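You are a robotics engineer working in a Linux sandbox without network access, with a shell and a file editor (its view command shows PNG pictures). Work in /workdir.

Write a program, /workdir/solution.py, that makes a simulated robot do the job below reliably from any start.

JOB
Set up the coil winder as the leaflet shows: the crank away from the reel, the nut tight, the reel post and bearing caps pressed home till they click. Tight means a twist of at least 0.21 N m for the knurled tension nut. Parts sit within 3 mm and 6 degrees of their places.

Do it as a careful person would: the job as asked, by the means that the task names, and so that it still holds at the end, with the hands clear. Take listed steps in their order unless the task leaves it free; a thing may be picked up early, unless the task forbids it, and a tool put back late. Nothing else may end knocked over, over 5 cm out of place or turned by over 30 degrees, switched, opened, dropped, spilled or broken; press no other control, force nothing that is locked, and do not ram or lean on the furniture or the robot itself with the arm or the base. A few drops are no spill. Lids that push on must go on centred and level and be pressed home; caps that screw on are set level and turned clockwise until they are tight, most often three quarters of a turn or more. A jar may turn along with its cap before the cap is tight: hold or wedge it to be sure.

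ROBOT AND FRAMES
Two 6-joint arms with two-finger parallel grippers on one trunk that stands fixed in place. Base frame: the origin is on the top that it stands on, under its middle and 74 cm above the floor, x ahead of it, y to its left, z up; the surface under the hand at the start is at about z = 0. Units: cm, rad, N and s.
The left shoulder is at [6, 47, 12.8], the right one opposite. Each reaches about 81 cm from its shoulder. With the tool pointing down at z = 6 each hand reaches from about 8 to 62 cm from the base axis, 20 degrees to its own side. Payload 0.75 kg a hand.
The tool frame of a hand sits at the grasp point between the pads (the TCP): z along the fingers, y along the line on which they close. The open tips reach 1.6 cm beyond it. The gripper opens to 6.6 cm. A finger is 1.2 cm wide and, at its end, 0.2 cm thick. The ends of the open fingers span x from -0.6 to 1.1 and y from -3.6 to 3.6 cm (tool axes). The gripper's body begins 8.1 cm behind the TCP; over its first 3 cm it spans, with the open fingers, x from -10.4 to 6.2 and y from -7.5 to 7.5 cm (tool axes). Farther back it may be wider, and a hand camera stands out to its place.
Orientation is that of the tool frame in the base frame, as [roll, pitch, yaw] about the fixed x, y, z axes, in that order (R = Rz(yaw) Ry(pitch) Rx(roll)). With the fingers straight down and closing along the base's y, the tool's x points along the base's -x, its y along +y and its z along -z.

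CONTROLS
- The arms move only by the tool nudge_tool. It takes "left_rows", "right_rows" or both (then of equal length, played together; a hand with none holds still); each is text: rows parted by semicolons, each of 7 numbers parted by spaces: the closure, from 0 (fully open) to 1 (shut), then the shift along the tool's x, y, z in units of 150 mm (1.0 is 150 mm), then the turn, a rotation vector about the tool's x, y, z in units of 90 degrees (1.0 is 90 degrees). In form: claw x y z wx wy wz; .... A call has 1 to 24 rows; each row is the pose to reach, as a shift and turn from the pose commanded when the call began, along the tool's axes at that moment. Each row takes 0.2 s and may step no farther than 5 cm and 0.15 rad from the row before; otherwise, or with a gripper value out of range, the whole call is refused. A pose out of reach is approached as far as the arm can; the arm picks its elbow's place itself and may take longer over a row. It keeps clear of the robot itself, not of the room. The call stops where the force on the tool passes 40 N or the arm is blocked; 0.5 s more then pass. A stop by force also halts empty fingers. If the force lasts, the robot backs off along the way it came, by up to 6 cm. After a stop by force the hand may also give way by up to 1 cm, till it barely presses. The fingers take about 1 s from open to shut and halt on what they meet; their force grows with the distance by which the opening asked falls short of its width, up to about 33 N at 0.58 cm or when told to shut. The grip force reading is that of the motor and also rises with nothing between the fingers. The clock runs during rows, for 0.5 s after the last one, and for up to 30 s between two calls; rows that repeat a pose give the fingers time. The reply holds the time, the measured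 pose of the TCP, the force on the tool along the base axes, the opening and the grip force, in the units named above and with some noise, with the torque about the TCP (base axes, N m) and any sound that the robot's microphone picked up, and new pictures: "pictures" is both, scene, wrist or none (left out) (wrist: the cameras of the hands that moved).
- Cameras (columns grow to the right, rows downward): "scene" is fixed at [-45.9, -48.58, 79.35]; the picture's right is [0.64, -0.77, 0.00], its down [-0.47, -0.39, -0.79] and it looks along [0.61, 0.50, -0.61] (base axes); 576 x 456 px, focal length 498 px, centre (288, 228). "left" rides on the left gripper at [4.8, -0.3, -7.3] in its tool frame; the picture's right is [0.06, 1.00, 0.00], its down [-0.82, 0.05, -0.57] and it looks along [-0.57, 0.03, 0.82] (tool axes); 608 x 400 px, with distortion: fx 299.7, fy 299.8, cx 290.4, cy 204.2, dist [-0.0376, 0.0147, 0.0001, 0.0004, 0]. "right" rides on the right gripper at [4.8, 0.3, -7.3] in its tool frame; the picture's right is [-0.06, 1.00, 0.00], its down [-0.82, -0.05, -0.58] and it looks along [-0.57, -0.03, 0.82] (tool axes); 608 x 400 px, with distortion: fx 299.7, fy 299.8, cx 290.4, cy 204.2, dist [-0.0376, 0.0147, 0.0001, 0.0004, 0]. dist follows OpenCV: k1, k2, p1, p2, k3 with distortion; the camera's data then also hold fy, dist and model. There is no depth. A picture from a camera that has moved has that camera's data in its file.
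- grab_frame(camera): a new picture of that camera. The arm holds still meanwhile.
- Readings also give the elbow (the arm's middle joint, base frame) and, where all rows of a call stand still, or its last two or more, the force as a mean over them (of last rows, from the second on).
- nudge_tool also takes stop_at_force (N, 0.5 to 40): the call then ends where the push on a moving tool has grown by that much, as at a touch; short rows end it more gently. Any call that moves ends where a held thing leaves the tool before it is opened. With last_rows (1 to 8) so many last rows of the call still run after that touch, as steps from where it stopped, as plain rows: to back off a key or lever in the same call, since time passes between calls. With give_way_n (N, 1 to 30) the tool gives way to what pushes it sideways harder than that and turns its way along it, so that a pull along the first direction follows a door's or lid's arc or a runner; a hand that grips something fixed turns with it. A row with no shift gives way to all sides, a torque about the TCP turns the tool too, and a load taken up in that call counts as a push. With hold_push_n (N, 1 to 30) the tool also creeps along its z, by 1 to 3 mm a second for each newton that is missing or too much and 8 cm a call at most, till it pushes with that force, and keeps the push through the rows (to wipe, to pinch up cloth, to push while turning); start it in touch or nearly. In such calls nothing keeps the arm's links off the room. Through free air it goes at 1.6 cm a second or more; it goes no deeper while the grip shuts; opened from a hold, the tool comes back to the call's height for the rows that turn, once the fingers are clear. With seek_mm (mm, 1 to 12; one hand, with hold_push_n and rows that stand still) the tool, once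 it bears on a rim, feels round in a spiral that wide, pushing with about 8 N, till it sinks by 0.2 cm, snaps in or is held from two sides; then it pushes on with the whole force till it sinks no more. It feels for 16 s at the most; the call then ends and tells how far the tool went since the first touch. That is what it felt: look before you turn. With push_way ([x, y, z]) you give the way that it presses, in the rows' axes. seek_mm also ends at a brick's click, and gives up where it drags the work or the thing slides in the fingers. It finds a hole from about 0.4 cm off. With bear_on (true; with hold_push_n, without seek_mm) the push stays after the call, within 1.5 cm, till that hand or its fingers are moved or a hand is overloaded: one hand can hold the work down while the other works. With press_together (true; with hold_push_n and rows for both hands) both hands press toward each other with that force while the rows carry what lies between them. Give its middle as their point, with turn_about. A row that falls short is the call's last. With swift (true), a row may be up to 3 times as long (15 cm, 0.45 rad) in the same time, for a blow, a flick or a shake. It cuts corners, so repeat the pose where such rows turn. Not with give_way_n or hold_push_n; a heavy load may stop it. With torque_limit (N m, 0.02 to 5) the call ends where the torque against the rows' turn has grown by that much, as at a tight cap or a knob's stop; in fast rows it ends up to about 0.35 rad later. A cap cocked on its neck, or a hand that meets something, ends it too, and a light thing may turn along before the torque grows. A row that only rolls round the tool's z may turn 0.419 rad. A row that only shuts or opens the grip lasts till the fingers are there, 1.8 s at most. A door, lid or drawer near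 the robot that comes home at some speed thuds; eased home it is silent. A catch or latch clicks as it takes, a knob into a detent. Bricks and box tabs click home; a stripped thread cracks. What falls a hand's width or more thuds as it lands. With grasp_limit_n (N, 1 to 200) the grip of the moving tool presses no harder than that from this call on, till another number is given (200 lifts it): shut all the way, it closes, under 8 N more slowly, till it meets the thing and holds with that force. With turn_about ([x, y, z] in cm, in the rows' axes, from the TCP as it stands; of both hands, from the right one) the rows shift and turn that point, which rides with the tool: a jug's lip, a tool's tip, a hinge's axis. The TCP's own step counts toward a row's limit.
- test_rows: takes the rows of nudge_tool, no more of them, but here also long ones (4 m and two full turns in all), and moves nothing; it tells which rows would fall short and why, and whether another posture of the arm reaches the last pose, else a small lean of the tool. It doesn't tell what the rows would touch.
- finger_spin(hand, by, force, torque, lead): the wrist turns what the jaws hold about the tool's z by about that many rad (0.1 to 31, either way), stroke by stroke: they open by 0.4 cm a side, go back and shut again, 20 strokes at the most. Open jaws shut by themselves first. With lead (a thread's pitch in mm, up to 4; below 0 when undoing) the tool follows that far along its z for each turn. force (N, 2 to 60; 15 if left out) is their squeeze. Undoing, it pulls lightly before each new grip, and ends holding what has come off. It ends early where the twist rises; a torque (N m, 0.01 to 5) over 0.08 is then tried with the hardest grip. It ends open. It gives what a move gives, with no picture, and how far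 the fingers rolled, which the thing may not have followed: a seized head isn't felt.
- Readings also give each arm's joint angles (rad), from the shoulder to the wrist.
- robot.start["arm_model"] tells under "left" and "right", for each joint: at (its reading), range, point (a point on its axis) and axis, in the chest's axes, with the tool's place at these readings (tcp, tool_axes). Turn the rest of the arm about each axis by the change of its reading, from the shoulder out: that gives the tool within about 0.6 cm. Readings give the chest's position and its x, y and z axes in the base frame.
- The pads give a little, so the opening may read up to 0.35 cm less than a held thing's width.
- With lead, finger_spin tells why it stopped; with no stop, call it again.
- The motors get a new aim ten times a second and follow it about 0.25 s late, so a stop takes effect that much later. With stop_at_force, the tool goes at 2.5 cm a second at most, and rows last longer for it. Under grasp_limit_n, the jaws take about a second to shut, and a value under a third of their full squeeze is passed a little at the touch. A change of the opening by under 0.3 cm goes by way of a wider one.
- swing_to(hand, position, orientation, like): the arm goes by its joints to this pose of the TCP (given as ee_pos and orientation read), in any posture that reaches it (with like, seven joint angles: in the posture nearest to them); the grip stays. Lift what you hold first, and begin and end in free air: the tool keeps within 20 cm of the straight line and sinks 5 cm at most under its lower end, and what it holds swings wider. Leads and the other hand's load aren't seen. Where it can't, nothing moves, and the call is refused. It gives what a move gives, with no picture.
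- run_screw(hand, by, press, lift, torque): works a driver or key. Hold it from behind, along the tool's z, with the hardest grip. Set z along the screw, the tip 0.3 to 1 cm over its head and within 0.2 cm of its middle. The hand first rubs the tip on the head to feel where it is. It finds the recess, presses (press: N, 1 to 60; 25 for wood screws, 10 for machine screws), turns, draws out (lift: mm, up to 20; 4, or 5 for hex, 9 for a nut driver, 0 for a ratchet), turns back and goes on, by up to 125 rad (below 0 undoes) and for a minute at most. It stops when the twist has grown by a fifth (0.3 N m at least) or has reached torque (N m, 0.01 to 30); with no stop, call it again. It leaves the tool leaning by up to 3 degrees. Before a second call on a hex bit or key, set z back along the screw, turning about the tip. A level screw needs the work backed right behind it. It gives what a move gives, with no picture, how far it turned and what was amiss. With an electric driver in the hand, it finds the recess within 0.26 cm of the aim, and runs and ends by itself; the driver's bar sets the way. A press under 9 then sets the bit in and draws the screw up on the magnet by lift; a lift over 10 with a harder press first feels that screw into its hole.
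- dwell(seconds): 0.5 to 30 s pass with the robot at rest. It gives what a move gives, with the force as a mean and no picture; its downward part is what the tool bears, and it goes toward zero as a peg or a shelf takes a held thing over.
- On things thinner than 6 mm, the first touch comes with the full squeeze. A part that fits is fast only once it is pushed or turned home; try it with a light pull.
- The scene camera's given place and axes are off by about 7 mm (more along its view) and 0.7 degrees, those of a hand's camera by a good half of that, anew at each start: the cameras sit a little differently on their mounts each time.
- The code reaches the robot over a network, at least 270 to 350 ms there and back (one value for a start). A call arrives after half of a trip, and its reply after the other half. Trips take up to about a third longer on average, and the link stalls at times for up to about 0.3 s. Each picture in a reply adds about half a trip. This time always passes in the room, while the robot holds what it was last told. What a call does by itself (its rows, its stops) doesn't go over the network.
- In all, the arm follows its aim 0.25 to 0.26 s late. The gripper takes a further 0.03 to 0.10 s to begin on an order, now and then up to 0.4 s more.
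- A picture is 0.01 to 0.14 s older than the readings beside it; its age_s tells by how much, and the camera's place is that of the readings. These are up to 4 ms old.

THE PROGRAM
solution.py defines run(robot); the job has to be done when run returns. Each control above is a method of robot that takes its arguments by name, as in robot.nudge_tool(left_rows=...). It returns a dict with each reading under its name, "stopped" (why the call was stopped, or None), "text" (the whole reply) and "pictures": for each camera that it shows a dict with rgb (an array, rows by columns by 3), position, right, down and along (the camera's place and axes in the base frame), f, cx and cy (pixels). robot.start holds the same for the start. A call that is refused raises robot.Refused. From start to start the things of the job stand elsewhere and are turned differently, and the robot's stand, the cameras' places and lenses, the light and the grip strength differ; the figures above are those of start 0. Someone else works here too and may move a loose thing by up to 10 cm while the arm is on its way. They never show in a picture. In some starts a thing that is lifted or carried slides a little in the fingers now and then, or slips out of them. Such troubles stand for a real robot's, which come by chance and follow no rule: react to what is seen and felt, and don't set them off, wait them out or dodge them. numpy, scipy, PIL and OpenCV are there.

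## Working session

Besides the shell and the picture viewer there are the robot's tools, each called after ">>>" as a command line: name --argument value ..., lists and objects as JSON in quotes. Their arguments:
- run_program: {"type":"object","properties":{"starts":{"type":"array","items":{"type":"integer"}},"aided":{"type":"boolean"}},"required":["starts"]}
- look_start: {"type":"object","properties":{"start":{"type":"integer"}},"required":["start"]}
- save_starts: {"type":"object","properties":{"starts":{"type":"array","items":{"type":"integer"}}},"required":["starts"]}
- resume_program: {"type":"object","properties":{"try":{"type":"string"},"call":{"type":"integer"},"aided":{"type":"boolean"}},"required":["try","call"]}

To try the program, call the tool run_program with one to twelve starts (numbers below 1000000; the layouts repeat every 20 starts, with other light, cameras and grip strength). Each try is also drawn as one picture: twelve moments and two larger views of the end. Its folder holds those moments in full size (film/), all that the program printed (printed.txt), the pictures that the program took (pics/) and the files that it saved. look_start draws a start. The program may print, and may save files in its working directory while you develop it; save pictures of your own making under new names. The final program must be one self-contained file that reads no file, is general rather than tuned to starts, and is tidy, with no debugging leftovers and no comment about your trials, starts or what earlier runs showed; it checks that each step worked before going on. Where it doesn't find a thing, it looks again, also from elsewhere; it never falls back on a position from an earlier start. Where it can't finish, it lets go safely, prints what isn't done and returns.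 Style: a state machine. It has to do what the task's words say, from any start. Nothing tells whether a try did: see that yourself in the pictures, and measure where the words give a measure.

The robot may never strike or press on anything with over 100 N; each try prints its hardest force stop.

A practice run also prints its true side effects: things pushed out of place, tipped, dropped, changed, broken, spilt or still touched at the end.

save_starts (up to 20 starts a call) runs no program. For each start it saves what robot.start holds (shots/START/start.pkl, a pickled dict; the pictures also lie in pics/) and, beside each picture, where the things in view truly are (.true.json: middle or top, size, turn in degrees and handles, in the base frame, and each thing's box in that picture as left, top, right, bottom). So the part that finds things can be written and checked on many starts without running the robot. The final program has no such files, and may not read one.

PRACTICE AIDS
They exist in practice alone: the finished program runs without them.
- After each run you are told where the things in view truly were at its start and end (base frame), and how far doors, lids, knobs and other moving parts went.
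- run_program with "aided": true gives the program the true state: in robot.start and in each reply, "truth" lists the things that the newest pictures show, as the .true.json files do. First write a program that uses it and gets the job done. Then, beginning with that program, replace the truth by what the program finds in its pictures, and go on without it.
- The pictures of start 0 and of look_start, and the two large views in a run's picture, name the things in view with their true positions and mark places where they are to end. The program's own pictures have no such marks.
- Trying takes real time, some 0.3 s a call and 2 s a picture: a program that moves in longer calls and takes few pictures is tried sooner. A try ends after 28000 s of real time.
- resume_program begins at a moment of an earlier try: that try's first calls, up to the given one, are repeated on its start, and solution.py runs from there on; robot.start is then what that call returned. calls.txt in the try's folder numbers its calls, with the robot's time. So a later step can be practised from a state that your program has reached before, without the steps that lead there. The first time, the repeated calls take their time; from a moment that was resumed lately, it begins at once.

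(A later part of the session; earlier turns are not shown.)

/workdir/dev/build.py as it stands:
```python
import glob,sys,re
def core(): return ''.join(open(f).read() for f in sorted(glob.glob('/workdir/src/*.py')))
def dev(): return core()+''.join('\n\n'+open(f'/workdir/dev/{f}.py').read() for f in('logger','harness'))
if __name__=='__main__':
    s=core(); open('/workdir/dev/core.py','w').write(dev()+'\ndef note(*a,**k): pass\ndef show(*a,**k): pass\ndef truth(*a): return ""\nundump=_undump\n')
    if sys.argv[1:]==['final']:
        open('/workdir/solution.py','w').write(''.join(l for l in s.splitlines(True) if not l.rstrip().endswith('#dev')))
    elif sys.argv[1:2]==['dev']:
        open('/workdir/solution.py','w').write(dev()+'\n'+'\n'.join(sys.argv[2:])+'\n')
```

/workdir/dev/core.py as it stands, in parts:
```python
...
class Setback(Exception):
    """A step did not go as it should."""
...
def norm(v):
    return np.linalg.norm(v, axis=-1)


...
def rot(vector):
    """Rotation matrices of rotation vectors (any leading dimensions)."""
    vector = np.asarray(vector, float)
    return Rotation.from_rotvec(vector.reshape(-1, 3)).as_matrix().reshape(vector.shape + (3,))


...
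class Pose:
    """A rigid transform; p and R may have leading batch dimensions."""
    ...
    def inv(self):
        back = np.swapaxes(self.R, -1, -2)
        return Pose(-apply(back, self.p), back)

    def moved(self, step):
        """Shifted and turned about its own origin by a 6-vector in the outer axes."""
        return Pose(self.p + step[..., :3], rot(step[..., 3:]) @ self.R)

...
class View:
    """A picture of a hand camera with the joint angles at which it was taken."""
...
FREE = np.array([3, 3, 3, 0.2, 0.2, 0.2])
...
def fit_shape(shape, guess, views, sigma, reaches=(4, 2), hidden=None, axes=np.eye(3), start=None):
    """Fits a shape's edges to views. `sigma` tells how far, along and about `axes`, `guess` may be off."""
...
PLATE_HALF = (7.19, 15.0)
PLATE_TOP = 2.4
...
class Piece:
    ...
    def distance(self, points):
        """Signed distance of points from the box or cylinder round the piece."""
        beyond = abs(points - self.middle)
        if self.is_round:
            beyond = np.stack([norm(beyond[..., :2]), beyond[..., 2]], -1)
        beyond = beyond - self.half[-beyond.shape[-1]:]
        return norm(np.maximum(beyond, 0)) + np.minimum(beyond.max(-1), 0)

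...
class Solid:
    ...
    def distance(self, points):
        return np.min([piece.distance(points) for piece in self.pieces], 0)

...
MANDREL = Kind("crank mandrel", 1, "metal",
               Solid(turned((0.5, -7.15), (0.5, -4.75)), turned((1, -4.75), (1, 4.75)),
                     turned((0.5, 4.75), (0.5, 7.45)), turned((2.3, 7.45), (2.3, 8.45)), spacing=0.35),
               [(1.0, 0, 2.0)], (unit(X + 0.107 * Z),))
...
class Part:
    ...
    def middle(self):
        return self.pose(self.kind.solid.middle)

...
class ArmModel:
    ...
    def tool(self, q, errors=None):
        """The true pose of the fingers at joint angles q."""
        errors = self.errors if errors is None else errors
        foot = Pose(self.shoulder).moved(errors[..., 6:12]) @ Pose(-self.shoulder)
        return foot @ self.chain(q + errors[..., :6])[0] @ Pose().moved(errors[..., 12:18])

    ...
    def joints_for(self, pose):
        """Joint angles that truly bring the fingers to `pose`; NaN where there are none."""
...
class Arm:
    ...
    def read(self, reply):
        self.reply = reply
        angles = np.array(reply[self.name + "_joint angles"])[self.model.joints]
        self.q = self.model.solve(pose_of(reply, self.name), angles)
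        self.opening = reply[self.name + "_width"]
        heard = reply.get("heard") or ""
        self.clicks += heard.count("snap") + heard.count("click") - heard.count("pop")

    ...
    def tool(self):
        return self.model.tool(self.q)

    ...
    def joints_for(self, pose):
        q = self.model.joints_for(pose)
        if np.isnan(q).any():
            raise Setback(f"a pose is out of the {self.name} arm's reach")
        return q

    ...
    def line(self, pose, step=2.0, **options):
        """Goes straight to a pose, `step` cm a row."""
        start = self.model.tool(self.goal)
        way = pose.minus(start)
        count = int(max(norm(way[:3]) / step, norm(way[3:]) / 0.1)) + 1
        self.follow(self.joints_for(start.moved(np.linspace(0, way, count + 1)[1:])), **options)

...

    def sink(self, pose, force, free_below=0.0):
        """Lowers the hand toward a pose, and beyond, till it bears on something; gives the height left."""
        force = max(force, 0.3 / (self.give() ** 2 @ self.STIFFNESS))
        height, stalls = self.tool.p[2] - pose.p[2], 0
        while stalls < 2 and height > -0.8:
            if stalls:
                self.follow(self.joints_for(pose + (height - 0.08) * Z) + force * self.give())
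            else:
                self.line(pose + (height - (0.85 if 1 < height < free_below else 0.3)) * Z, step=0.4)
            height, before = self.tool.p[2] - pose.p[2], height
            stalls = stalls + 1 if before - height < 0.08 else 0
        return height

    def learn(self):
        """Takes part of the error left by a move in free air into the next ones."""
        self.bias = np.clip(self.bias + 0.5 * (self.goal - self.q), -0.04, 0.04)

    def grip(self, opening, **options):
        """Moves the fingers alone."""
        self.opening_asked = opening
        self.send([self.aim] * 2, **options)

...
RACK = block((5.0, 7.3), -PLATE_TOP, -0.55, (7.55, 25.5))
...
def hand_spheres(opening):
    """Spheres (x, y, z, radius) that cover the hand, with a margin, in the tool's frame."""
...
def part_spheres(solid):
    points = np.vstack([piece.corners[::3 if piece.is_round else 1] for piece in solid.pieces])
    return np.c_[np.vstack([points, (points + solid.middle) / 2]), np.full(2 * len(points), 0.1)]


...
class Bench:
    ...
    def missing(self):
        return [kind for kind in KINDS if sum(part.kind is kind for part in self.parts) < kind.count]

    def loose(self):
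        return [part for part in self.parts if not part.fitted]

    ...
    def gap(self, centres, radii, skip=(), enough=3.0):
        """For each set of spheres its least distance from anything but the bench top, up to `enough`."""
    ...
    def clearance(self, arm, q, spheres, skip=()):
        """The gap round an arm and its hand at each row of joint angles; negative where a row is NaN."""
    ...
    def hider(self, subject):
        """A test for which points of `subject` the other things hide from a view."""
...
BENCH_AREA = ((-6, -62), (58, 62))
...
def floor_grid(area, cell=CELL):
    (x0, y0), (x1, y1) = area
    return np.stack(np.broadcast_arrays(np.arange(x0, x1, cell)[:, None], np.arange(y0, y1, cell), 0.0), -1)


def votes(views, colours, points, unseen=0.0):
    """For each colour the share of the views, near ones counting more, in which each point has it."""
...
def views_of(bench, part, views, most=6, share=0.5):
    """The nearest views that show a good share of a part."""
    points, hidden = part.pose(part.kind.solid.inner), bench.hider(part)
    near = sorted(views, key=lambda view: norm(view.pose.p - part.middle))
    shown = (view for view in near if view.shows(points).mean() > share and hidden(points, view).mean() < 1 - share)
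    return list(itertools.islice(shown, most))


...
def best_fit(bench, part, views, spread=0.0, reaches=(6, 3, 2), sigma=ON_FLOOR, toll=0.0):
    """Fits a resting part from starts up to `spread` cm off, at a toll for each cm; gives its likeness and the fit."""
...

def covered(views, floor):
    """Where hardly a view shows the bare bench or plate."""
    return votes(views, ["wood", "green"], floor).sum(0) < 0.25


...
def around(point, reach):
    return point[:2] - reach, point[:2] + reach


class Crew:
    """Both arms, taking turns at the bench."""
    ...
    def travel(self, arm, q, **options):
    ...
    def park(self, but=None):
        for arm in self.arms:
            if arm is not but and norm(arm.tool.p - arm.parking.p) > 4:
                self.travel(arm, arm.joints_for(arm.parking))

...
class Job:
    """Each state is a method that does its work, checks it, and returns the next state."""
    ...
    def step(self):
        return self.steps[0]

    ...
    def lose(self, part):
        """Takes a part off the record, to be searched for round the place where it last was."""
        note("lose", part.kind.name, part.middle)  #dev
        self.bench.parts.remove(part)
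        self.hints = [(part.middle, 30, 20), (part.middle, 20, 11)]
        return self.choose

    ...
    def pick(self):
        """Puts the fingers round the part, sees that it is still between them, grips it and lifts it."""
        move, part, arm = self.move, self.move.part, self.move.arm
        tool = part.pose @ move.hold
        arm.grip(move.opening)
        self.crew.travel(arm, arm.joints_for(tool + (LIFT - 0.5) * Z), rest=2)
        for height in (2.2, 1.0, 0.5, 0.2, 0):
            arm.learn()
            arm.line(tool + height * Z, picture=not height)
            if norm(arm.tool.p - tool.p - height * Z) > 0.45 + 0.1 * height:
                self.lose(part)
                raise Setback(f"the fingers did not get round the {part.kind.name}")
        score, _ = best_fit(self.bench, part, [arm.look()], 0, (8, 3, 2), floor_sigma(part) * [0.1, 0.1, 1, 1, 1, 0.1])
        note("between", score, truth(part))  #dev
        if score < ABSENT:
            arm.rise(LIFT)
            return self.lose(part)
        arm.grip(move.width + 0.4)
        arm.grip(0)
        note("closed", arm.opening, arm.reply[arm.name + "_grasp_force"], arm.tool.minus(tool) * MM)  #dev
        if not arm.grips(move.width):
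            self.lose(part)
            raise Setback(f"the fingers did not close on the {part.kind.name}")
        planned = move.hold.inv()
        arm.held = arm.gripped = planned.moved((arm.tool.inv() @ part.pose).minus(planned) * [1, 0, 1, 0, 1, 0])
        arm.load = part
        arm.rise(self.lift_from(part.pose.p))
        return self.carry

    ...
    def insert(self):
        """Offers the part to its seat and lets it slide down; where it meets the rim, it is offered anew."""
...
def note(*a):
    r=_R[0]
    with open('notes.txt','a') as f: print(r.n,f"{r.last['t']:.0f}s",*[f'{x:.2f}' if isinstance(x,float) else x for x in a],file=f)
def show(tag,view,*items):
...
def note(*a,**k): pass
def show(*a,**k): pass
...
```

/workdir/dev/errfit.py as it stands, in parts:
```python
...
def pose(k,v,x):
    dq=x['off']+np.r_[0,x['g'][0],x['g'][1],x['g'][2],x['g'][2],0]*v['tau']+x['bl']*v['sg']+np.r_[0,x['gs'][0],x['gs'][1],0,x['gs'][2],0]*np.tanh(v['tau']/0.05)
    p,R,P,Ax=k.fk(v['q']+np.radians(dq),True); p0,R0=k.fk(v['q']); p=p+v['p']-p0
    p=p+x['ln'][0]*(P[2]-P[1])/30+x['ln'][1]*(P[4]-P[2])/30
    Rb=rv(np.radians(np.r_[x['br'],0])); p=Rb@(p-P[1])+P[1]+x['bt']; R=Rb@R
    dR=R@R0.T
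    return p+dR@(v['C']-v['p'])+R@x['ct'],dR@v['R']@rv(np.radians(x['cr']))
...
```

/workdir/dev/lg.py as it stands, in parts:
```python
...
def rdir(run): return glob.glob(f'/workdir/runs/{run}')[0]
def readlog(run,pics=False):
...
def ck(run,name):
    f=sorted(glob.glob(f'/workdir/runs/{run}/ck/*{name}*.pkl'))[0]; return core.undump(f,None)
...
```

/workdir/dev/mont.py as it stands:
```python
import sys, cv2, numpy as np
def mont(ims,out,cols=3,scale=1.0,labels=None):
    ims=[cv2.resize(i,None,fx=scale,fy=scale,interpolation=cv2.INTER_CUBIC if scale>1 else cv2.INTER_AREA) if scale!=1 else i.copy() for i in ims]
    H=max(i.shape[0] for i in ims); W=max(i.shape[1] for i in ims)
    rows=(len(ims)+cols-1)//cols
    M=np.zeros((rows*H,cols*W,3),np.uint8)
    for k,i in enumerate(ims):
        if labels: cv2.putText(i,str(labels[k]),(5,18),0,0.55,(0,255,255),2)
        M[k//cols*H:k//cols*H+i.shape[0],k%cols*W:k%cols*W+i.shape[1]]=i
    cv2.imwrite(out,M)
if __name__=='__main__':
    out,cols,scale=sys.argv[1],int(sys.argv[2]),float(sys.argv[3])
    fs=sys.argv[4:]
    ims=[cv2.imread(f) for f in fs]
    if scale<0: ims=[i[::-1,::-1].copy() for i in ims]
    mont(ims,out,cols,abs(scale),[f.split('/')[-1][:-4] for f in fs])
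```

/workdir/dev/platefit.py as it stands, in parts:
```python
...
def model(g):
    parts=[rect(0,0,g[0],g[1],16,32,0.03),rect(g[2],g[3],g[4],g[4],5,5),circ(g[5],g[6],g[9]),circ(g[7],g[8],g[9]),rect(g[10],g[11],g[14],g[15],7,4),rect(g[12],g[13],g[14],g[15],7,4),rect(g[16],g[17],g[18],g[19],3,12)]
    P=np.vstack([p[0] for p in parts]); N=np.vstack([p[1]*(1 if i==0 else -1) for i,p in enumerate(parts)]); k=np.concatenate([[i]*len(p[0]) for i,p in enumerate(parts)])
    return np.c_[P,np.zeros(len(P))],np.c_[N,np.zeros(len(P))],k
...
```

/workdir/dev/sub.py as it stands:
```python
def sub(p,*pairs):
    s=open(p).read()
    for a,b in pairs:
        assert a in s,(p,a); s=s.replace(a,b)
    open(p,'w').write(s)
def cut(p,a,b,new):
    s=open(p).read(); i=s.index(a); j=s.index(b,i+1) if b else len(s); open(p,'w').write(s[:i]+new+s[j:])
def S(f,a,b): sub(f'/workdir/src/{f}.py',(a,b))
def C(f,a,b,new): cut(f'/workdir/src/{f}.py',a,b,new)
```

View /workdir/v/sheet.png

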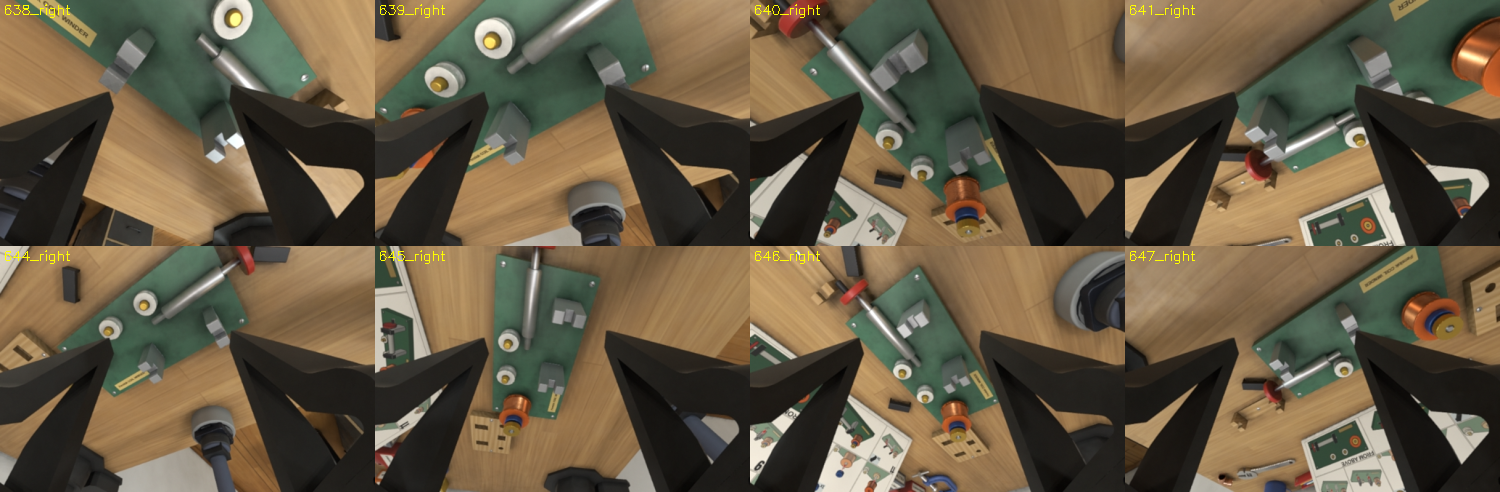

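```bash
cd /workdir && rm -rf /tmp/src_bak5 && cp -r src /tmp/src_bak5 && cat > /tmp/e1.py <<'EOF'
import sys; sys.path.insert(0,'dev')
from sub import *
S('k_job','''            arm.learn()
            arm.line(tool + height * Z, picture=not height)
            if norm(arm.tool.p - tool.p - height * Z) > 0.45 + 0.1 * height:
                self.lose(part)
''','''            if not arm.gets_to(tool + height * Z, 0.45 + 0.1 * height, picture=not height):
                self.lose(part)
''')
S('f_arm','''    def sink(self, pose''','''    def gets_to(self, pose, tolerance, **options):
        """Comes down on a pose, correcting itself unless something holds it up; tells whether it got there."""
        for _ in range(3):
            self.learn()
            self.line(pose, **options)
            error = self.tool.p - pose.p
            if norm(error) < tolerance or error[2] > 0.7 * tolerance:
                break
        return norm(error) < tolerance

    def sink(self, pose''')
S('i_find','''def covered(views, floor):''','''def tumbled(bench, kind, views, area, step=0.5):
    """Poses in which a fallen part may lean or lie on other things, from a search of the room that has its colour."""
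    solid, chance = kind.solid, np.random.default_rng(len(bench.phantoms))
    room = floor_grid(area, step)[:, :, None] + np.arange(0, 12, step)[:, None] * Z
    cells, agreed = room.reshape(-1, 3), votes(views, [kind.colour], room)[0] ** 2
    agreed *= (bench.gap(cells[:, None], np.zeros(1)) > 0).reshape(agreed.shape)
    cloud = (solid.bounds.half + 1.2) * chance.uniform(-1, 1, (600, 3))
    probes = np.vstack([solid.inner - solid.middle, cloud[abs(solid.distance(cloud + solid.middle) - 0.8) < 0.4][:60]])
    weights = np.where(np.arange(len(probes)) < len(solid.inner), 1, -0.8)

    def merit(states):
        points = probes @ rot(-states[:, 3:]) + states[:, None, :3]
        return ndimage.map_coordinates(agreed, np.moveaxis((points - cells[0]) / step, -1, 0), order=1) @ weights

    odds = agreed.ravel().astype(float) ** 2 + 1e-9
    states = np.c_[chance.choice(cells, 2700, p=odds / odds.sum()), Rotation.random(2700, 0).as_rotvec()]
    for size in (0.8, 0.5, 0.3):
        merits = merit(states)
        for _ in range(10):
            others = states + size * chance.normal(size=states.shape) / np.repeat([1, solid.radius], 3)
            gained = merit(others)
            states, merits = np.where((gained > merits)[:, None], others, states), np.maximum(gained, merits)
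        states = states[np.argsort(-merits)[:len(states) // 3]]
    for state in states[:30]:
        part = Part(kind, Pose().moved(state) @ Pose(-solid.middle))
        near = views_of(bench, part, views)
        if len(near) > 1:
            fit = fit_shape(solid, part.pose, near, FREE, (12, 8, 4, 2), bench.hider(part))
            if fit.support > 0.5:
                yield fit.pose


def covered(views, floor):''')
EOF
python3 /tmp/e1.py
cat > dev/drop.py <<'EOF'
_D={'rng':None,'done':set()}
DROP_P=1.0; GIVE_UP=True; SKIP_NUT=True
_carry=Job.carry
def carry(self):
    move,arm,b=self.move,self.move.arm,self.bench
    if _D['rng'] is None: _D['rng']=np.random.default_rng(int(abs(b.pose.p[0])*1e6)%99991)
    r=_D['rng']; key=len(self.steps)
    if key in _D['done']: return _carry(self)
    _D['done'].add(key)
    if r.random()>DROP_P: return _carry(self)
    q0=arm.goal; q1=arm.joints_for(move.target@arm.held.inv()+(self.step.depth+1.8)*Z)
    load=part_spheres(arm.load.kind.solid); sp=np.vstack([hand_spheres(6.6),np.c_[arm.held(load[:,:3]),load[:,3]]])
    for t in range(300):
        T=arm.model.tool(q0+(q1-q0)*r.random()); u=r.random(); h=np.array(PLATE_HALF); pt=h*r.uniform(-1,1,2)
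        if u<.5:
            k=r.integers(2); pt[k]=np.sign(pt[k])*(h[k]+r.uniform(-.5,1.5))
        elif u>.85: pt=RACK.middle[:2]+RACK.half[:2]*r.uniform(-1,1,2) if arm.side>0 else np.array([6,-25.5])+r.uniform(-1,1,2)*[2,7]
        P=T@arm.held; c=P(arm.load.kind.solid.middle); low=P(arm.load.kind.solid.corners)[:,2].min()
        T=T+np.r_[b.pose([*pt,0])[:2]-c[:2],PLATE_TOP+r.uniform(2,9)-low]
        q=arm.model.joints_for(T)
        if np.isnan(q).any() or b.clearance(arm,q[None],sp,[arm.load])[0]<1: continue
        if norm((T.p-arm.model.shoulder)[:2])<27: continue
        self.crew.park(but=arm); self.crew.travel(arm,q); arm.grip(6.6); arm.grip(0)
        note('DROPPED',arm.load.kind.name,pt); raise Setback('dropped '+arm.load.kind.name)
    return _carry(self)
Job.carry=carry
_lfp=Crew.look_for_parts
def lfp(self,views,area,likely=()):
    if len(views)<9:
        for v in views: show('hint',v)
    t=time.process_time(); _lfp(self,views,area,likely); note('LOOKED',len(views),np.array(area).ravel(),[k.name for k in self.bench.missing()],time.process_time()-t)
Crew.look_for_parts=lfp
_search=Job.search
def search(self):
    if not self.hints:
        _D['s']=_D.get('s',[])+[len(self.steps)]
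        if _D['s'].count(len(self.steps))>(1 if GIVE_UP else 3):
            print('GAVE UP',self.step.kind.name,[k.name for k in self.bench.missing()]); note('GAVE UP',self.step.kind.name)
            if not GIVE_UP: raise SystemExit
            for k in self.bench.missing(): self.bench.parts.append(Part(k,Pose([0,0,-50]),1,True,True))
            if not [p for p in self.bench.loose() if p.kind is self.step.kind]: return self.advance
            return self.choose
    return _search(self)
Job.search=search
_rn=Job.reach_nut
def reach_nut(self): return self.advance if SKIP_NUT else _rn(self)
Job.reach_nut=reach_nut
EOF
python3 dev/build.py dev "STOP=lambda j,s:_R[0].last['t']>3000" "$(cat dev/drop.py)" && cat > dev/ttum.py <<'EOF'
from lg import *
run='033_start124'
L=readlog(run); d=rdir(run)
F={h:sorted(glob.glob(f'{d}/pics/*_{h}.png'),key=lambda s:int(os.path.basename(s).split('_')[0]))[1:] for h in('left','right')}
j=ck(run,'0582_search'); A={a.name:a for a in j.arms}; V=[]
for n,(_,k,r) in enumerate(L[:617]):
    if n==0: continue
    for h in r['pictures']:
        f=F[h].pop(0)
        if n>582: A[h].read(r); V.append(View(A[h],cv2.imread(f)[...,::-1],A[h].q,A[h].opening))
print(len(V),j.hints)
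for views,area in((V[:4],around(j.hints[1][0],11)),(V[4:8],around(j.hints[1][0],20)),(V[8:],BENCH_AREA)):
    t=time.process_time(); P=list(tumbled(j.bench,MANDREL,views,area)); print(len(P),time.process_time()-t)
    for p in P[:8]:
        part=Part(MANDREL,p); s,f=best_fit(j.bench,part,views_of(j.bench,part,views)); print('  ',round(s,2),part.middle,p.R[:,2])
EOF
./py dev/ttum.py
```

```text
32 [(array([23.463, -7.302, 11.378]), 30, 20), (array([23.463, -7.302, 11.378]), 20, 11)]
4 1.4370466680000002
   0.49 [ 28.477 -13.175   3.763] [ 0.178 -0.961 -0.21 ]
   0.56 [ 28.458 -12.375   3.79 ] [ 0.004 -0.999  0.052]
   0.65 [ 28.765 -12.314   3.282] [ 0.052 -0.998 -0.029]
   0.65 [ 28.753 -12.3     3.288] [ 0.049 -0.998 -0.025]
1 1.836538285Traceback (most recent call last):
  File "/workdir/dev/ttum.py", line 15, in <module>
    part=Part(MANDREL,p); s,f=best_fit(j.bench,part,views_of(j.bench,part,views)); print('  ',round(s,2),part.middle,p.R[:,2])
                              ~~~~~~~~^^^^^^^^^^^^^^^^^^^^^^^^^^^^^^^^^^^^^^^^^^^
  File "/workdir/dev/core.py", line 1363, in best_fit
    fits = [fit_shape(part.kind.solid, Pose(part.middle).moved(step) @ Pose(-part.middle) @ part.pose,
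            ~~~~~~~~~^^^^^^^^^^^^^^^^^^^^^^^^^^^^^^^^^^^^^^^^^^^^^^^^^^^^^^^^^^^^^^^^^^^^^^^^^^^^^^^^^
                      views, sigma, reaches, bench.hider(part)) for step in steps]
                      ^^^^^^^^^^^^^^^^^^^^^^^^^^^^^^^^^^^^^^^^^
  File "/workdir/dev/core.py", line 291, in fit_shape
    offsets, heights, slope = (np.concatenate(parts) for parts in zip(*matches))
    ^^^^^^^^^^^^^^^^^^^^^^^
ValueError: not enough values to unpack (expected 3, got 0)
```

>>> run_program --starts '[130,131,132,133,134,135]' --aided true

```text
start 130: the program ran to its end; ended at 3008 s after 1295 calls; force stops 0; side effects: none; picture: runs/034_start130/film.png
truly, at the start (base frame, cm): winder upright middle [22.0, 20.8, 2.0], turned -179.0 degrees; winder upright middle [13.4, 17.4, 3.9], turned 48.0 degrees; crank mandrel middle [33.1, -29.1, 3.0], turned -90.0 degrees; cork brake disc middle [12.6, -1.7, 0.4], turned -103.0 degrees; copper wire reel middle [25.2, 34.4, 2.0], turned 84.0 degrees; blue collar middle [9.1, 33.1, 0.6], turned 97.0 degrees; guide pin middle [3.8, 29.7, 2.3], turned -32.0 degrees; guide roller middle [24.3, -51.9, 1.0], turned -47.0 degrees; guide pin middle [6.9, -2.4, 2.3], turned -151.0 degrees; guide roller middle [36.9, -15.4, 1.0], turned 43.0 degrees; bearing cap middle [12.4, -13.3, 0.9], turned 59.0 degrees; bearing cap middle [41.5, -36.2, 0.9], turned 123.0 degrees; reel post middle [22.4, 43.7, 4.7], turned -25.0 degrees; knurled tension nut middle [38.4, 44.6, 0.7], turned 176.0 degrees; adjustable spanner middle [54.5, -44.0, 0.8], turned -98.0 degrees; copper elbow middle [52.5, -60.0, 1.3], turned -50.0 degrees
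truly, at the end (base frame, cm): winder upright middle [23.6, -1.0, 4.7], turned -90.0 degrees; winder upright middle [42.6, 17.5, 2.1], turned -16.0 degrees; crank mandrel middle [34.7, -29.2, 3.9], turned -90.0 degrees; cork brake disc middle [28.8, 8.6, 3.2], turned 83.0 degrees; copper wire reel middle [28.8, 8.6, 5.6], turned -155.0 degrees; blue collar middle [28.8, 8.6, 8.2], turned -1.0 degrees; guide pin middle [31.4, 1.6, 3.1], turned 12.0 degrees; guide roller middle [31.3, 1.6, 3.4], turned -81.0 degrees; guide pin middle [42.4, -7.5, 0.6], turned 7.0 degrees; guide roller middle [31.4, -5.4, 3.4], turned -67.0 degrees; bearing cap middle [23.6, -1.0, 8.7], turned 90.0 degrees; bearing cap middle [23.0, -13.1, 3.3], turned -96.0 degrees; knurled tension nut middle [28.9, 8.6, 9.5], turned 176.0 degrees; g clamp middle [52.5, 40.0, 1.3], turned 82.0 degrees; leaflet middle [53.0, -3.8, 13.3], turned -88.0 degrees; yellow bead pack middle [54.5, 56.5, 1.8], turned 5.0 degrees
Setback in state carry: dropped guide pin
Setback in state carry: dropped guide pin
No way was found to take the guide pin; looking again.
No way was found to take the guide pin; looking again.
No way was found to take the guide pin; looking again.
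GAVE UP guide pin ['guide pin']
Setback in state carry: dropped guide roller
Setback in state carry: dropped guide roller
Setback in state carry: dropped reel post
Setback in state carry: dropped cork brake disc
Setback in state carry: dropped copper wire reel
Setback in state carry: dropped blue collar
No way was found to take the blue collar; looking again.
Setback in state carry: dropped knurled tension nut
GAVE UP knurled tension nut ['knurled tension nut']
Setback in state carry: dropped winder upright
Setback in state insert: the winder upright did not go into its seat
Setback in state carry: dropped winder upright
GAVE UP winder upright ['winder upright']
Setback in state carry: dropped crank mandrel
GAVE UP crank mandrel ['crank mandrel']
Setback in state carry: dropped bearing cap
Setback in state carry: dropped bearing cap

start 131: the program ran to its end; ended at 2403 s after 973 calls; force stops 0; side effects: none; picture: runs/034_start131/film.png
truly, at the start (base frame, cm): winder upright middle [41.1, 5.3, 3.9], turned 120.0 degrees; winder upright middle [11.6, -11.2, 3.9], turned 57.0 degrees; crank mandrel middle [33.1, -29.1, 3.0], turned -90.0 degrees; cork brake disc middle [39.6, -1.3, 0.4], turned -68.0 degrees; copper wire reel middle [37.8, 13.4, 2.0], turned 98.0 degrees; blue collar middle [23.0, 39.9, 0.6], turned 106.0 degrees; guide pin middle [30.5, 31.4, 2.3], turned 80.0 degrees; guide roller middle [37.1, -10.5, 1.0], turned -3.0 degrees; guide pin middle [36.1, 46.5, 2.3], turned -39.0 degrees; guide roller middle [38.7, -16.7, 1.0], turned -165.0 degrees; bearing cap middle [9.6, -30.6, 0.9], turned 0.0 degrees; bearing cap middle [22.8, -48.9, 0.9], turned -71.0 degrees; reel post middle [38.0, 38.0, 4.7], turned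 72.0 degrees; knurled tension nut middle [17.0, 27.6, 0.7], turned 150.0 degrees; leaflet middle [56.0, -4.2, 13.3], turned -89.0 degrees; g clamp middle [52.5, 40.0, 1.3], turned 82.0 degrees
truly, at the end (base frame, cm): winder upright middle [23.6, -12.4, 4.7], turned 90.0 degrees; winder upright middle [23.6, -1.0, 4.7], turned 90.0 degrees; crank mandrel middle [34.1, -15.0, 4.5], turned -90.0 degrees; copper wire reel middle [28.8, 8.6, 5.6], turned -14.0 degrees; blue collar middle [28.8, 8.6, 8.2], turned -60.0 degrees; guide roller middle [31.4, 1.6, 3.4], turned -36.0 degrees; guide pin middle [31.4, -5.4, 3.1], turned -8.0 degrees; guide roller middle [61.0, -41.0, 1.0], turned -138.0 degrees; bearing cap middle [23.6, -1.0, 8.7], turned -91.0 degrees; bearing cap middle [32.1, -27.6, 1.2], turned -97.0 degrees; reel post middle [28.8, 8.6, 5.6], turned -1.0 degrees; knurled tension nut middle [17.0, 2.4, 0.7], turned 83.0 degrees; g clamp middle [52.5, 40.0, 1.3], turned 82.0 degrees; adjustable spanner middle [54.5, -44.0, 0.8], turned -98.0 degrees; copper elbow middle [52.5, -60.0, 1.3], turned -50.0 degrees; yellow bead pack middle [54.5, 56.5, 1.8], turned 5.0 degrees
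Setback in state carry: dropped guide pin
Setback in state carry: dropped guide pin
Setback in state carry: dropped guide roller
GAVE UP guide roller ['guide roller']
GAVE UP guide roller []
Setback in state carry: dropped reel post
Setback in state insert: the reel post did not go into its seat
Setback in state carry: dropped cork brake disc
Setback in state carry: dropped copper wire reel
Setback in state carry: dropped blue collar
No way was found to take the blue collar; looking again.
No way was found to take the blue collar; looking again.
Setback in state carry: dropped knurled tension nut
GAVE UP knurled tension nut ['knurled tension nut']
Setback in state carry: dropped winder upright
Setback in state carry: dropped winder upright
Setback in state carry: dropped crank mandrel
GAVE UP crank mandrel ['crank mandrel']
Setback in state carry: dropped bearing cap
GAVE UP bearing cap ['bearing cap']
The coil winder is set up.

start 132: the program ran to its end; ended at 2378 s after 1015 calls; force stops 0; side effects: none; picture: runs/034_start132/film.png
truly, at the start (base frame, cm): winder upright middle [14.2, 11.8, 3.9], turned 50.0 degrees; winder upright middle [20.6, 42.5, 3.9], turned 178.0 degrees; crank mandrel middle [33.1, -19.1, 3.0], turned -90.0 degrees; cork brake disc middle [39.5, 18.8, 0.4], turned -69.0 degrees; copper wire reel middle [24.7, 28.3, 2.0], turned -162.0 degrees; blue collar middle [23.3, 35.8, 0.6], turned 95.0 degrees; guide pin middle [7.5, 31.1, 2.3], turned -145.0 degrees; guide roller middle [14.1, -3.0, 1.0], turned -134.0 degrees; guide roller middle [7.3, -24.5, 1.0], turned 50.0 degrees; bearing cap middle [42.7, -20.1, 0.9], turned -168.0 degrees; bearing cap middle [9.0, -17.4, 0.9], turned -131.0 degrees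; reel post middle [41.7, 49.0, 4.7], turned -169.0 degrees; knurled tension nut middle [50.0, 36.1, 0.7], turned 2.0 degrees; copper elbow middle [52.5, -50.0, 1.3], turned -50.0 degrees; adjustable spanner middle [54.5, -34.0, 0.8], turned -98.0 degrees; oil can middle [65.5, -42.0, 9.3], turned 70.0 degrees
truly, at the end (base frame, cm): winder upright middle [23.6, -2.4, 4.7], turned 90.0 degrees; winder upright middle [23.6, 9.0, 4.7], turned 90.0 degrees; crank mandrel middle [23.6, 1.6, 7.7], turned -90.0 degrees; copper wire reel middle [28.8, 18.6, 5.6], turned -72.0 degrees; blue collar middle [28.8, 18.6, 8.2], turned -100.0 degrees; guide pin middle [31.4, 4.6, 3.1], turned 4.0 degrees; guide roller middle [31.4, 11.6, 3.4], turned 136.0 degrees; guide pin middle [31.4, 11.6, 3.1], turned -96.0 degrees; guide roller middle [31.4, 4.6, 3.4], turned 156.0 degrees; bearing cap middle [23.6, 9.0, 8.7], turned 90.0 degrees; bearing cap middle [35.5, -16.1, 1.2], turned -54.0 degrees; knurled tension nut middle [28.8, 18.6, 10.3], turned 27.0 degrees; copper elbow middle [52.5, -50.0, 1.3], turned -50.0 degrees; g clamp middle [52.5, 50.0, 1.3], turned 82.0 degrees; adjustable spanner middle [54.5, -34.0, 0.8], turned -98.0 degrees; grey felt pack middle [62.0, 37.0, 1.8], turned -93.0 degrees
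Setback in state carry: dropped guide pin
Setback in state carry: dropped guide pin
Setback in state carry: dropped guide roller
Setback in state carry: dropped guide roller
Setback in state carry: dropped reel post
Setback in state carry: dropped cork brake disc
Setback in state carry: dropped copper wire reel
Setback in state carry: dropped blue collar
Setback in state carry: dropped knurled tension nut
Setback in state carry: dropped winder upright
No way was found to take the winder upright; looking again.
No way was found to take the winder upright; looking again.
Setback in state carry: dropped winder upright
Setback in state carry: the left arm stopped: stopped in row 7 (left hand): the held thing left the tool; the commanded pose is now the measured one
Setback in state carry: the left arm stopped: stopped in row 1 (left hand): the held thing left the tool; the commanded pose is now the measured one
Setback in state carry: dropped crank mandrel
Setback in state carry: dropped bearing cap
Setback in state carry: dropped bearing cap
GAVE UP bearing cap ['bearing cap']
The coil winder is set up.

start 133: the program ran to its end; ended at 3001 s after 1211 calls; force stops 0; side effects: none; picture: runs/034_start133/film.png
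truly, at the start (base frame, cm): winder upright middle [40.4, 8.7, 3.9], turned -96.0 degrees; winder upright middle [40.9, 14.7, 2.0], turned 10.0 degrees; crank mandrel middle [33.1, -24.1, 3.0], turned -90.0 degrees; cork brake disc middle [17.6, 30.1, 0.4], turned 74.0 degrees; copper wire reel middle [23.8, 39.7, 2.0], turned 102.0 degrees; blue collar middle [40.3, 44.6, 0.6], turned 86.0 degrees; guide pin middle [43.6, 30.3, 0.6], turned -86.0 degrees; guide roller middle [34.5, -38.8, 1.0], turned 165.0 degrees; guide pin middle [22.1, 18.6, 2.3], turned 50.0 degrees; guide roller middle [15.6, -12.9, 1.0], turned 158.0 degrees; bearing cap middle [21.9, -17.9, 0.9], turned 84.0 degrees; bearing cap middle [16.3, -28.8, 0.9], turned 158.0 degrees; reel post middle [16.3, 21.7, 4.7], turned 4.0 degrees; knurled tension nut middle [30.3, 49.0, 0.7], turned -92.0 degrees; copper elbow middle [52.5, -55.0, 1.3], turned -50.0 degrees; adjustable spanner middle [54.5, -39.0, 0.8], turned -98.0 degrees
truly, at the end (base frame, cm): winder upright middle [23.6, -7.4, 4.7], turned 90.0 degrees; winder upright middle [23.6, 4.0, 4.7], turned -90.0 degrees; crank mandrel middle [7.0, -2.2, 1.6], turned -135.0 degrees; cork brake disc middle [28.8, 13.6, 3.2], turned -104.0 degrees; copper wire reel middle [32.0, 19.5, 3.8], turned 35.0 degrees; blue collar middle [28.8, 13.6, 4.2], turned -46.0 degrees; guide pin middle [31.4, 6.6, 3.1], turned 84.0 degrees; guide roller middle [31.4, 6.6, 3.4], turned 177.0 degrees; guide pin middle [31.4, -0.4, 3.1], turned -143.0 degrees; guide roller middle [31.4, -0.4, 3.4], turned 101.0 degrees; bearing cap middle [13.3, 7.7, 0.9], turned 131.0 degrees; bearing cap middle [23.6, 4.0, 8.7], turned -90.0 degrees; reel post middle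 [28.8, 13.6, 5.6], turned -89.0 degrees; knurled tension nut middle [28.8, 13.5, 9.3], turned -158.0 degrees; adjustable spanner middle [54.5, -39.0, 0.8], turned -98.0 degrees; copper elbow middle [52.5, -55.0, 1.3], turned -50.0 degrees
Setback in state carry: dropped guide pin
Setback in state carry: dropped guide pin
Setback in state carry: dropped guide roller
Setback in state carry: dropped guide roller
Setback in state carry: dropped reel post
Setback in state carry: dropped cork brake disc
Setback in state carry: dropped copper wire reel
GAVE UP copper wire reel ['copper wire reel']
Setback in state carry: dropped blue collar
GAVE UP blue collar ['blue collar']
Setback in state carry: dropped knurled tension nut
GAVE UP knurled tension nut ['knurled tension nut']
Setback in state carry: dropped winder upright
No way was found to take the winder upright; looking again.
Setback in state carry: dropped winder upright
Setback in state carry: dropped crank mandrel
GAVE UP crank mandrel ['crank mandrel']
Setback in state carry: dropped bearing cap
Setback in state carry: dropped bearing cap

start 134: the program ran to its end; ended at 2320 s after 983 calls; force stops 0; side effects: none; picture: runs/034_start134/film.png
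truly, at the start (base frame, cm): winder upright middle [17.4, 22.2, 3.9], turned -4.0 degrees; winder upright middle [13.3, 14.6, 3.9], turned 11.0 degrees; crank mandrel middle [33.1, -29.1, 3.0], turned -90.0 degrees; cork brake disc middle [42.0, 0.9, 0.4], turned -145.0 degrees; copper wire reel middle [39.1, 38.7, 2.0], turned -105.0 degrees; blue collar middle [17.5, 28.3, 0.6], turned -159.0 degrees; guide pin middle [7.6, 9.3, 2.3], turned 113.0 degrees; guide roller middle [15.0, -35.7, 1.0], turned -162.0 degrees; guide pin middle [10.4, 20.3, 2.3], turned -9.0 degrees; guide roller middle [24.2, -33.6, 1.0], turned 172.0 degrees; bearing cap middle [10.0, -10.4, 0.9], turned -71.0 degrees; reel post middle [23.0, 28.3, 4.7], turned 79.0 degrees; knurled tension nut middle [19.2, 45.5, 0.7], turned 40.0 degrees; leaflet middle [57.1, -4.6, 13.3], turned -90.0 degrees; g clamp middle [52.5, 40.0, 1.3], turned 82.0 degrees; grey felt pack middle [62.0, 27.0, 1.8], turned -93.0 degrees
truly, at the end (base frame, cm): winder upright middle [23.6, -12.4, 4.7], turned -90.0 degrees; winder upright middle [23.6, -1.0, 4.7], turned 90.0 degrees; crank mandrel middle [43.9, -1.0, 1.7], turned -70.0 degrees; cork brake disc middle [28.8, 8.6, 3.2], turned 148.0 degrees; copper wire reel middle [28.8, 8.6, 5.6], turned 113.0 degrees; blue collar middle [28.8, 8.6, 8.2], turned -25.0 degrees; guide pin middle [31.4, 1.6, 3.1], turned 131.0 degrees; guide roller middle [31.3, -5.4, 3.4], turned 60.0 degrees; guide pin middle [31.4, -5.4, 3.1], turned 143.0 degrees; guide roller middle [31.4, 1.7, 3.4], turned 164.0 degrees; bearing cap middle [23.6, -12.4, 8.7], turned -90.0 degrees; bearing cap middle [23.6, -1.0, 8.7], turned 90.0 degrees; reel post middle [28.8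, 8.6, 5.6], turned 1.0 degrees; knurled tension nut middle [28.8, 8.6, 10.3], turned -78.0 degrees; g clamp middle [52.5, 40.0, 1.3], turned 82.0 degrees; adjustable spanner middle [54.5, -44.0, 0.8], turned -98.0 degrees
Setback in state carry: dropped guide pin
Setback in state carry: dropped guide pin
Setback in state carry: dropped guide roller
Setback in state carry: dropped guide roller
Setback in state carry: dropped reel post
Setback in state carry: dropped cork brake disc
Setback in state carry: dropped copper wire reel
Setback in state carry: dropped blue collar
No way was found to take the blue collar; looking again.
Setback in state carry: dropped knurled tension nut
Setback in state carry: dropped winder upright
Setback in state carry: dropped winder upright
Setback in state carry: dropped crank mandrel
GAVE UP crank mandrel ['crank mandrel']
Setback in state carry: dropped bearing cap
Setback in state carry: dropped bearing cap
The coil winder is set up.

start 135: the program ran to its end; ended at 3002 s after 1226 calls; force stops 1, the hardest at 40 N; side effects: none; picture: runs/034_start135/film.png
truly, at the start (base frame, cm): winder upright middle [11.3, 3.3, 3.9], turned 157.0 degrees; winder upright middle [1.9, 34.1, 3.9], turned -75.0 degrees; crank mandrel middle [33.1, -29.1, 3.0], turned -90.0 degrees; cork brake disc middle [28.6, 35.8, 0.4], turned -83.0 degrees; copper wire reel middle [20.0, 24.2, 2.0], turned -81.0 degrees; blue collar middle [14.9, 9.8, 0.6], turned 88.0 degrees; guide pin middle [37.9, 12.4, 2.3], turned 9.0 degrees; guide roller middle [39.8, -16.1, 1.0], turned 173.0 degrees; guide pin middle [37.9, 36.7, 2.3], turned 68.0 degrees; guide roller middle [22.5, -22.4, 1.0], turned -84.0 degrees; bearing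 cap middle [4.8, -22.4, 0.9], turned -133.0 degrees; bearing cap middle [15.5, -3.5, 0.9], turned -132.0 degrees; reel post middle [36.3, -9.9, 4.7], turned -46.0 degrees; knurled tension nut middle [22.3, 36.5, 0.7], turned 167.0 degrees; leaflet middle [54.7, -0.6, 13.3], turned -88.0 degrees; g clamp middle [52.5, 40.0, 1.3], turned 82.0 degrees
truly, at the end (base frame, cm): winder upright middle [32.6, 15.1, 1.9], turned -90.0 degrees; winder upright middle [23.6, -1.0, 4.7], turned 90.0 degrees; crank mandrel middle [20.6, -19.7, 3.0], turned -71.0 degrees; cork brake disc middle [20.4, 13.9, 1.9], turned -178.0 degrees; copper wire reel middle [28.8, 8.6, 4.8], turned 44.0 degrees; blue collar middle [28.8, 8.6, 7.4], turned -124.0 degrees; guide pin middle [31.4, 1.6, 3.1], turned -107.0 degrees; guide roller middle [31.4, -5.4, 3.4], turned 39.0 degrees; guide pin middle [31.4, -5.4, 3.1], turned -172.0 degrees; guide roller middle [31.4, 1.6, 3.4], turned -25.0 degrees; bearing cap middle [22.5, -14.2, 3.3], turned 88.0 degrees; bearing cap middle [23.6, -1.0, 8.7], turned 90.0 degrees; reel post middle [28.8, 8.6, 5.6], turned 1.0 degrees; knurled tension nut middle [28.8, 8.6, 10.3], turned 78.0 degrees; g clamp middle [52.5, 40.0, 1.3], turned 82.0 degrees; leaflet middle [54.7, -0.6, 13.3], turned -88.0 degrees
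Setback in state carry: dropped guide pin
No way was found to take the guide pin; looking again.
No way was found to take the guide pin; looking again.
Setback in state carry: dropped guide pin
Setback in state carry: dropped guide roller
Setback in state carry: dropped guide roller
Setback in state carry: dropped reel post
Setback in state carry: dropped cork brake disc
No way was found to take the cork brake disc; looking again.
GAVE UP cork brake disc ['cork brake disc']
Setback in state carry: dropped copper wire reel
GAVE UP copper wire reel ['copper wire reel']
Setback in state carry: dropped blue collar
GAVE UP blue collar ['blue collar']
Setback in state carry: dropped knurled tension nut
Setback in state carry: dropped winder upright
Setback in state carry: dropped winder upright
GAVE UP winder upright ['winder upright']
Setback in state carry: dropped crank mandrel
GAVE UP crank mandrel ['crank mandrel']
Setback in state carry: dropped bearing cap
Setback in state carry: dropped bearing cap
Setback in state pick: the fingers did not get round the bearing cap
Setback in state press: the right arm stopped: stopped in row 17 (right hand): the force on the tool passed its limit at 40 N (the readings are from after the stop); the commanded pose is now the measured one
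```

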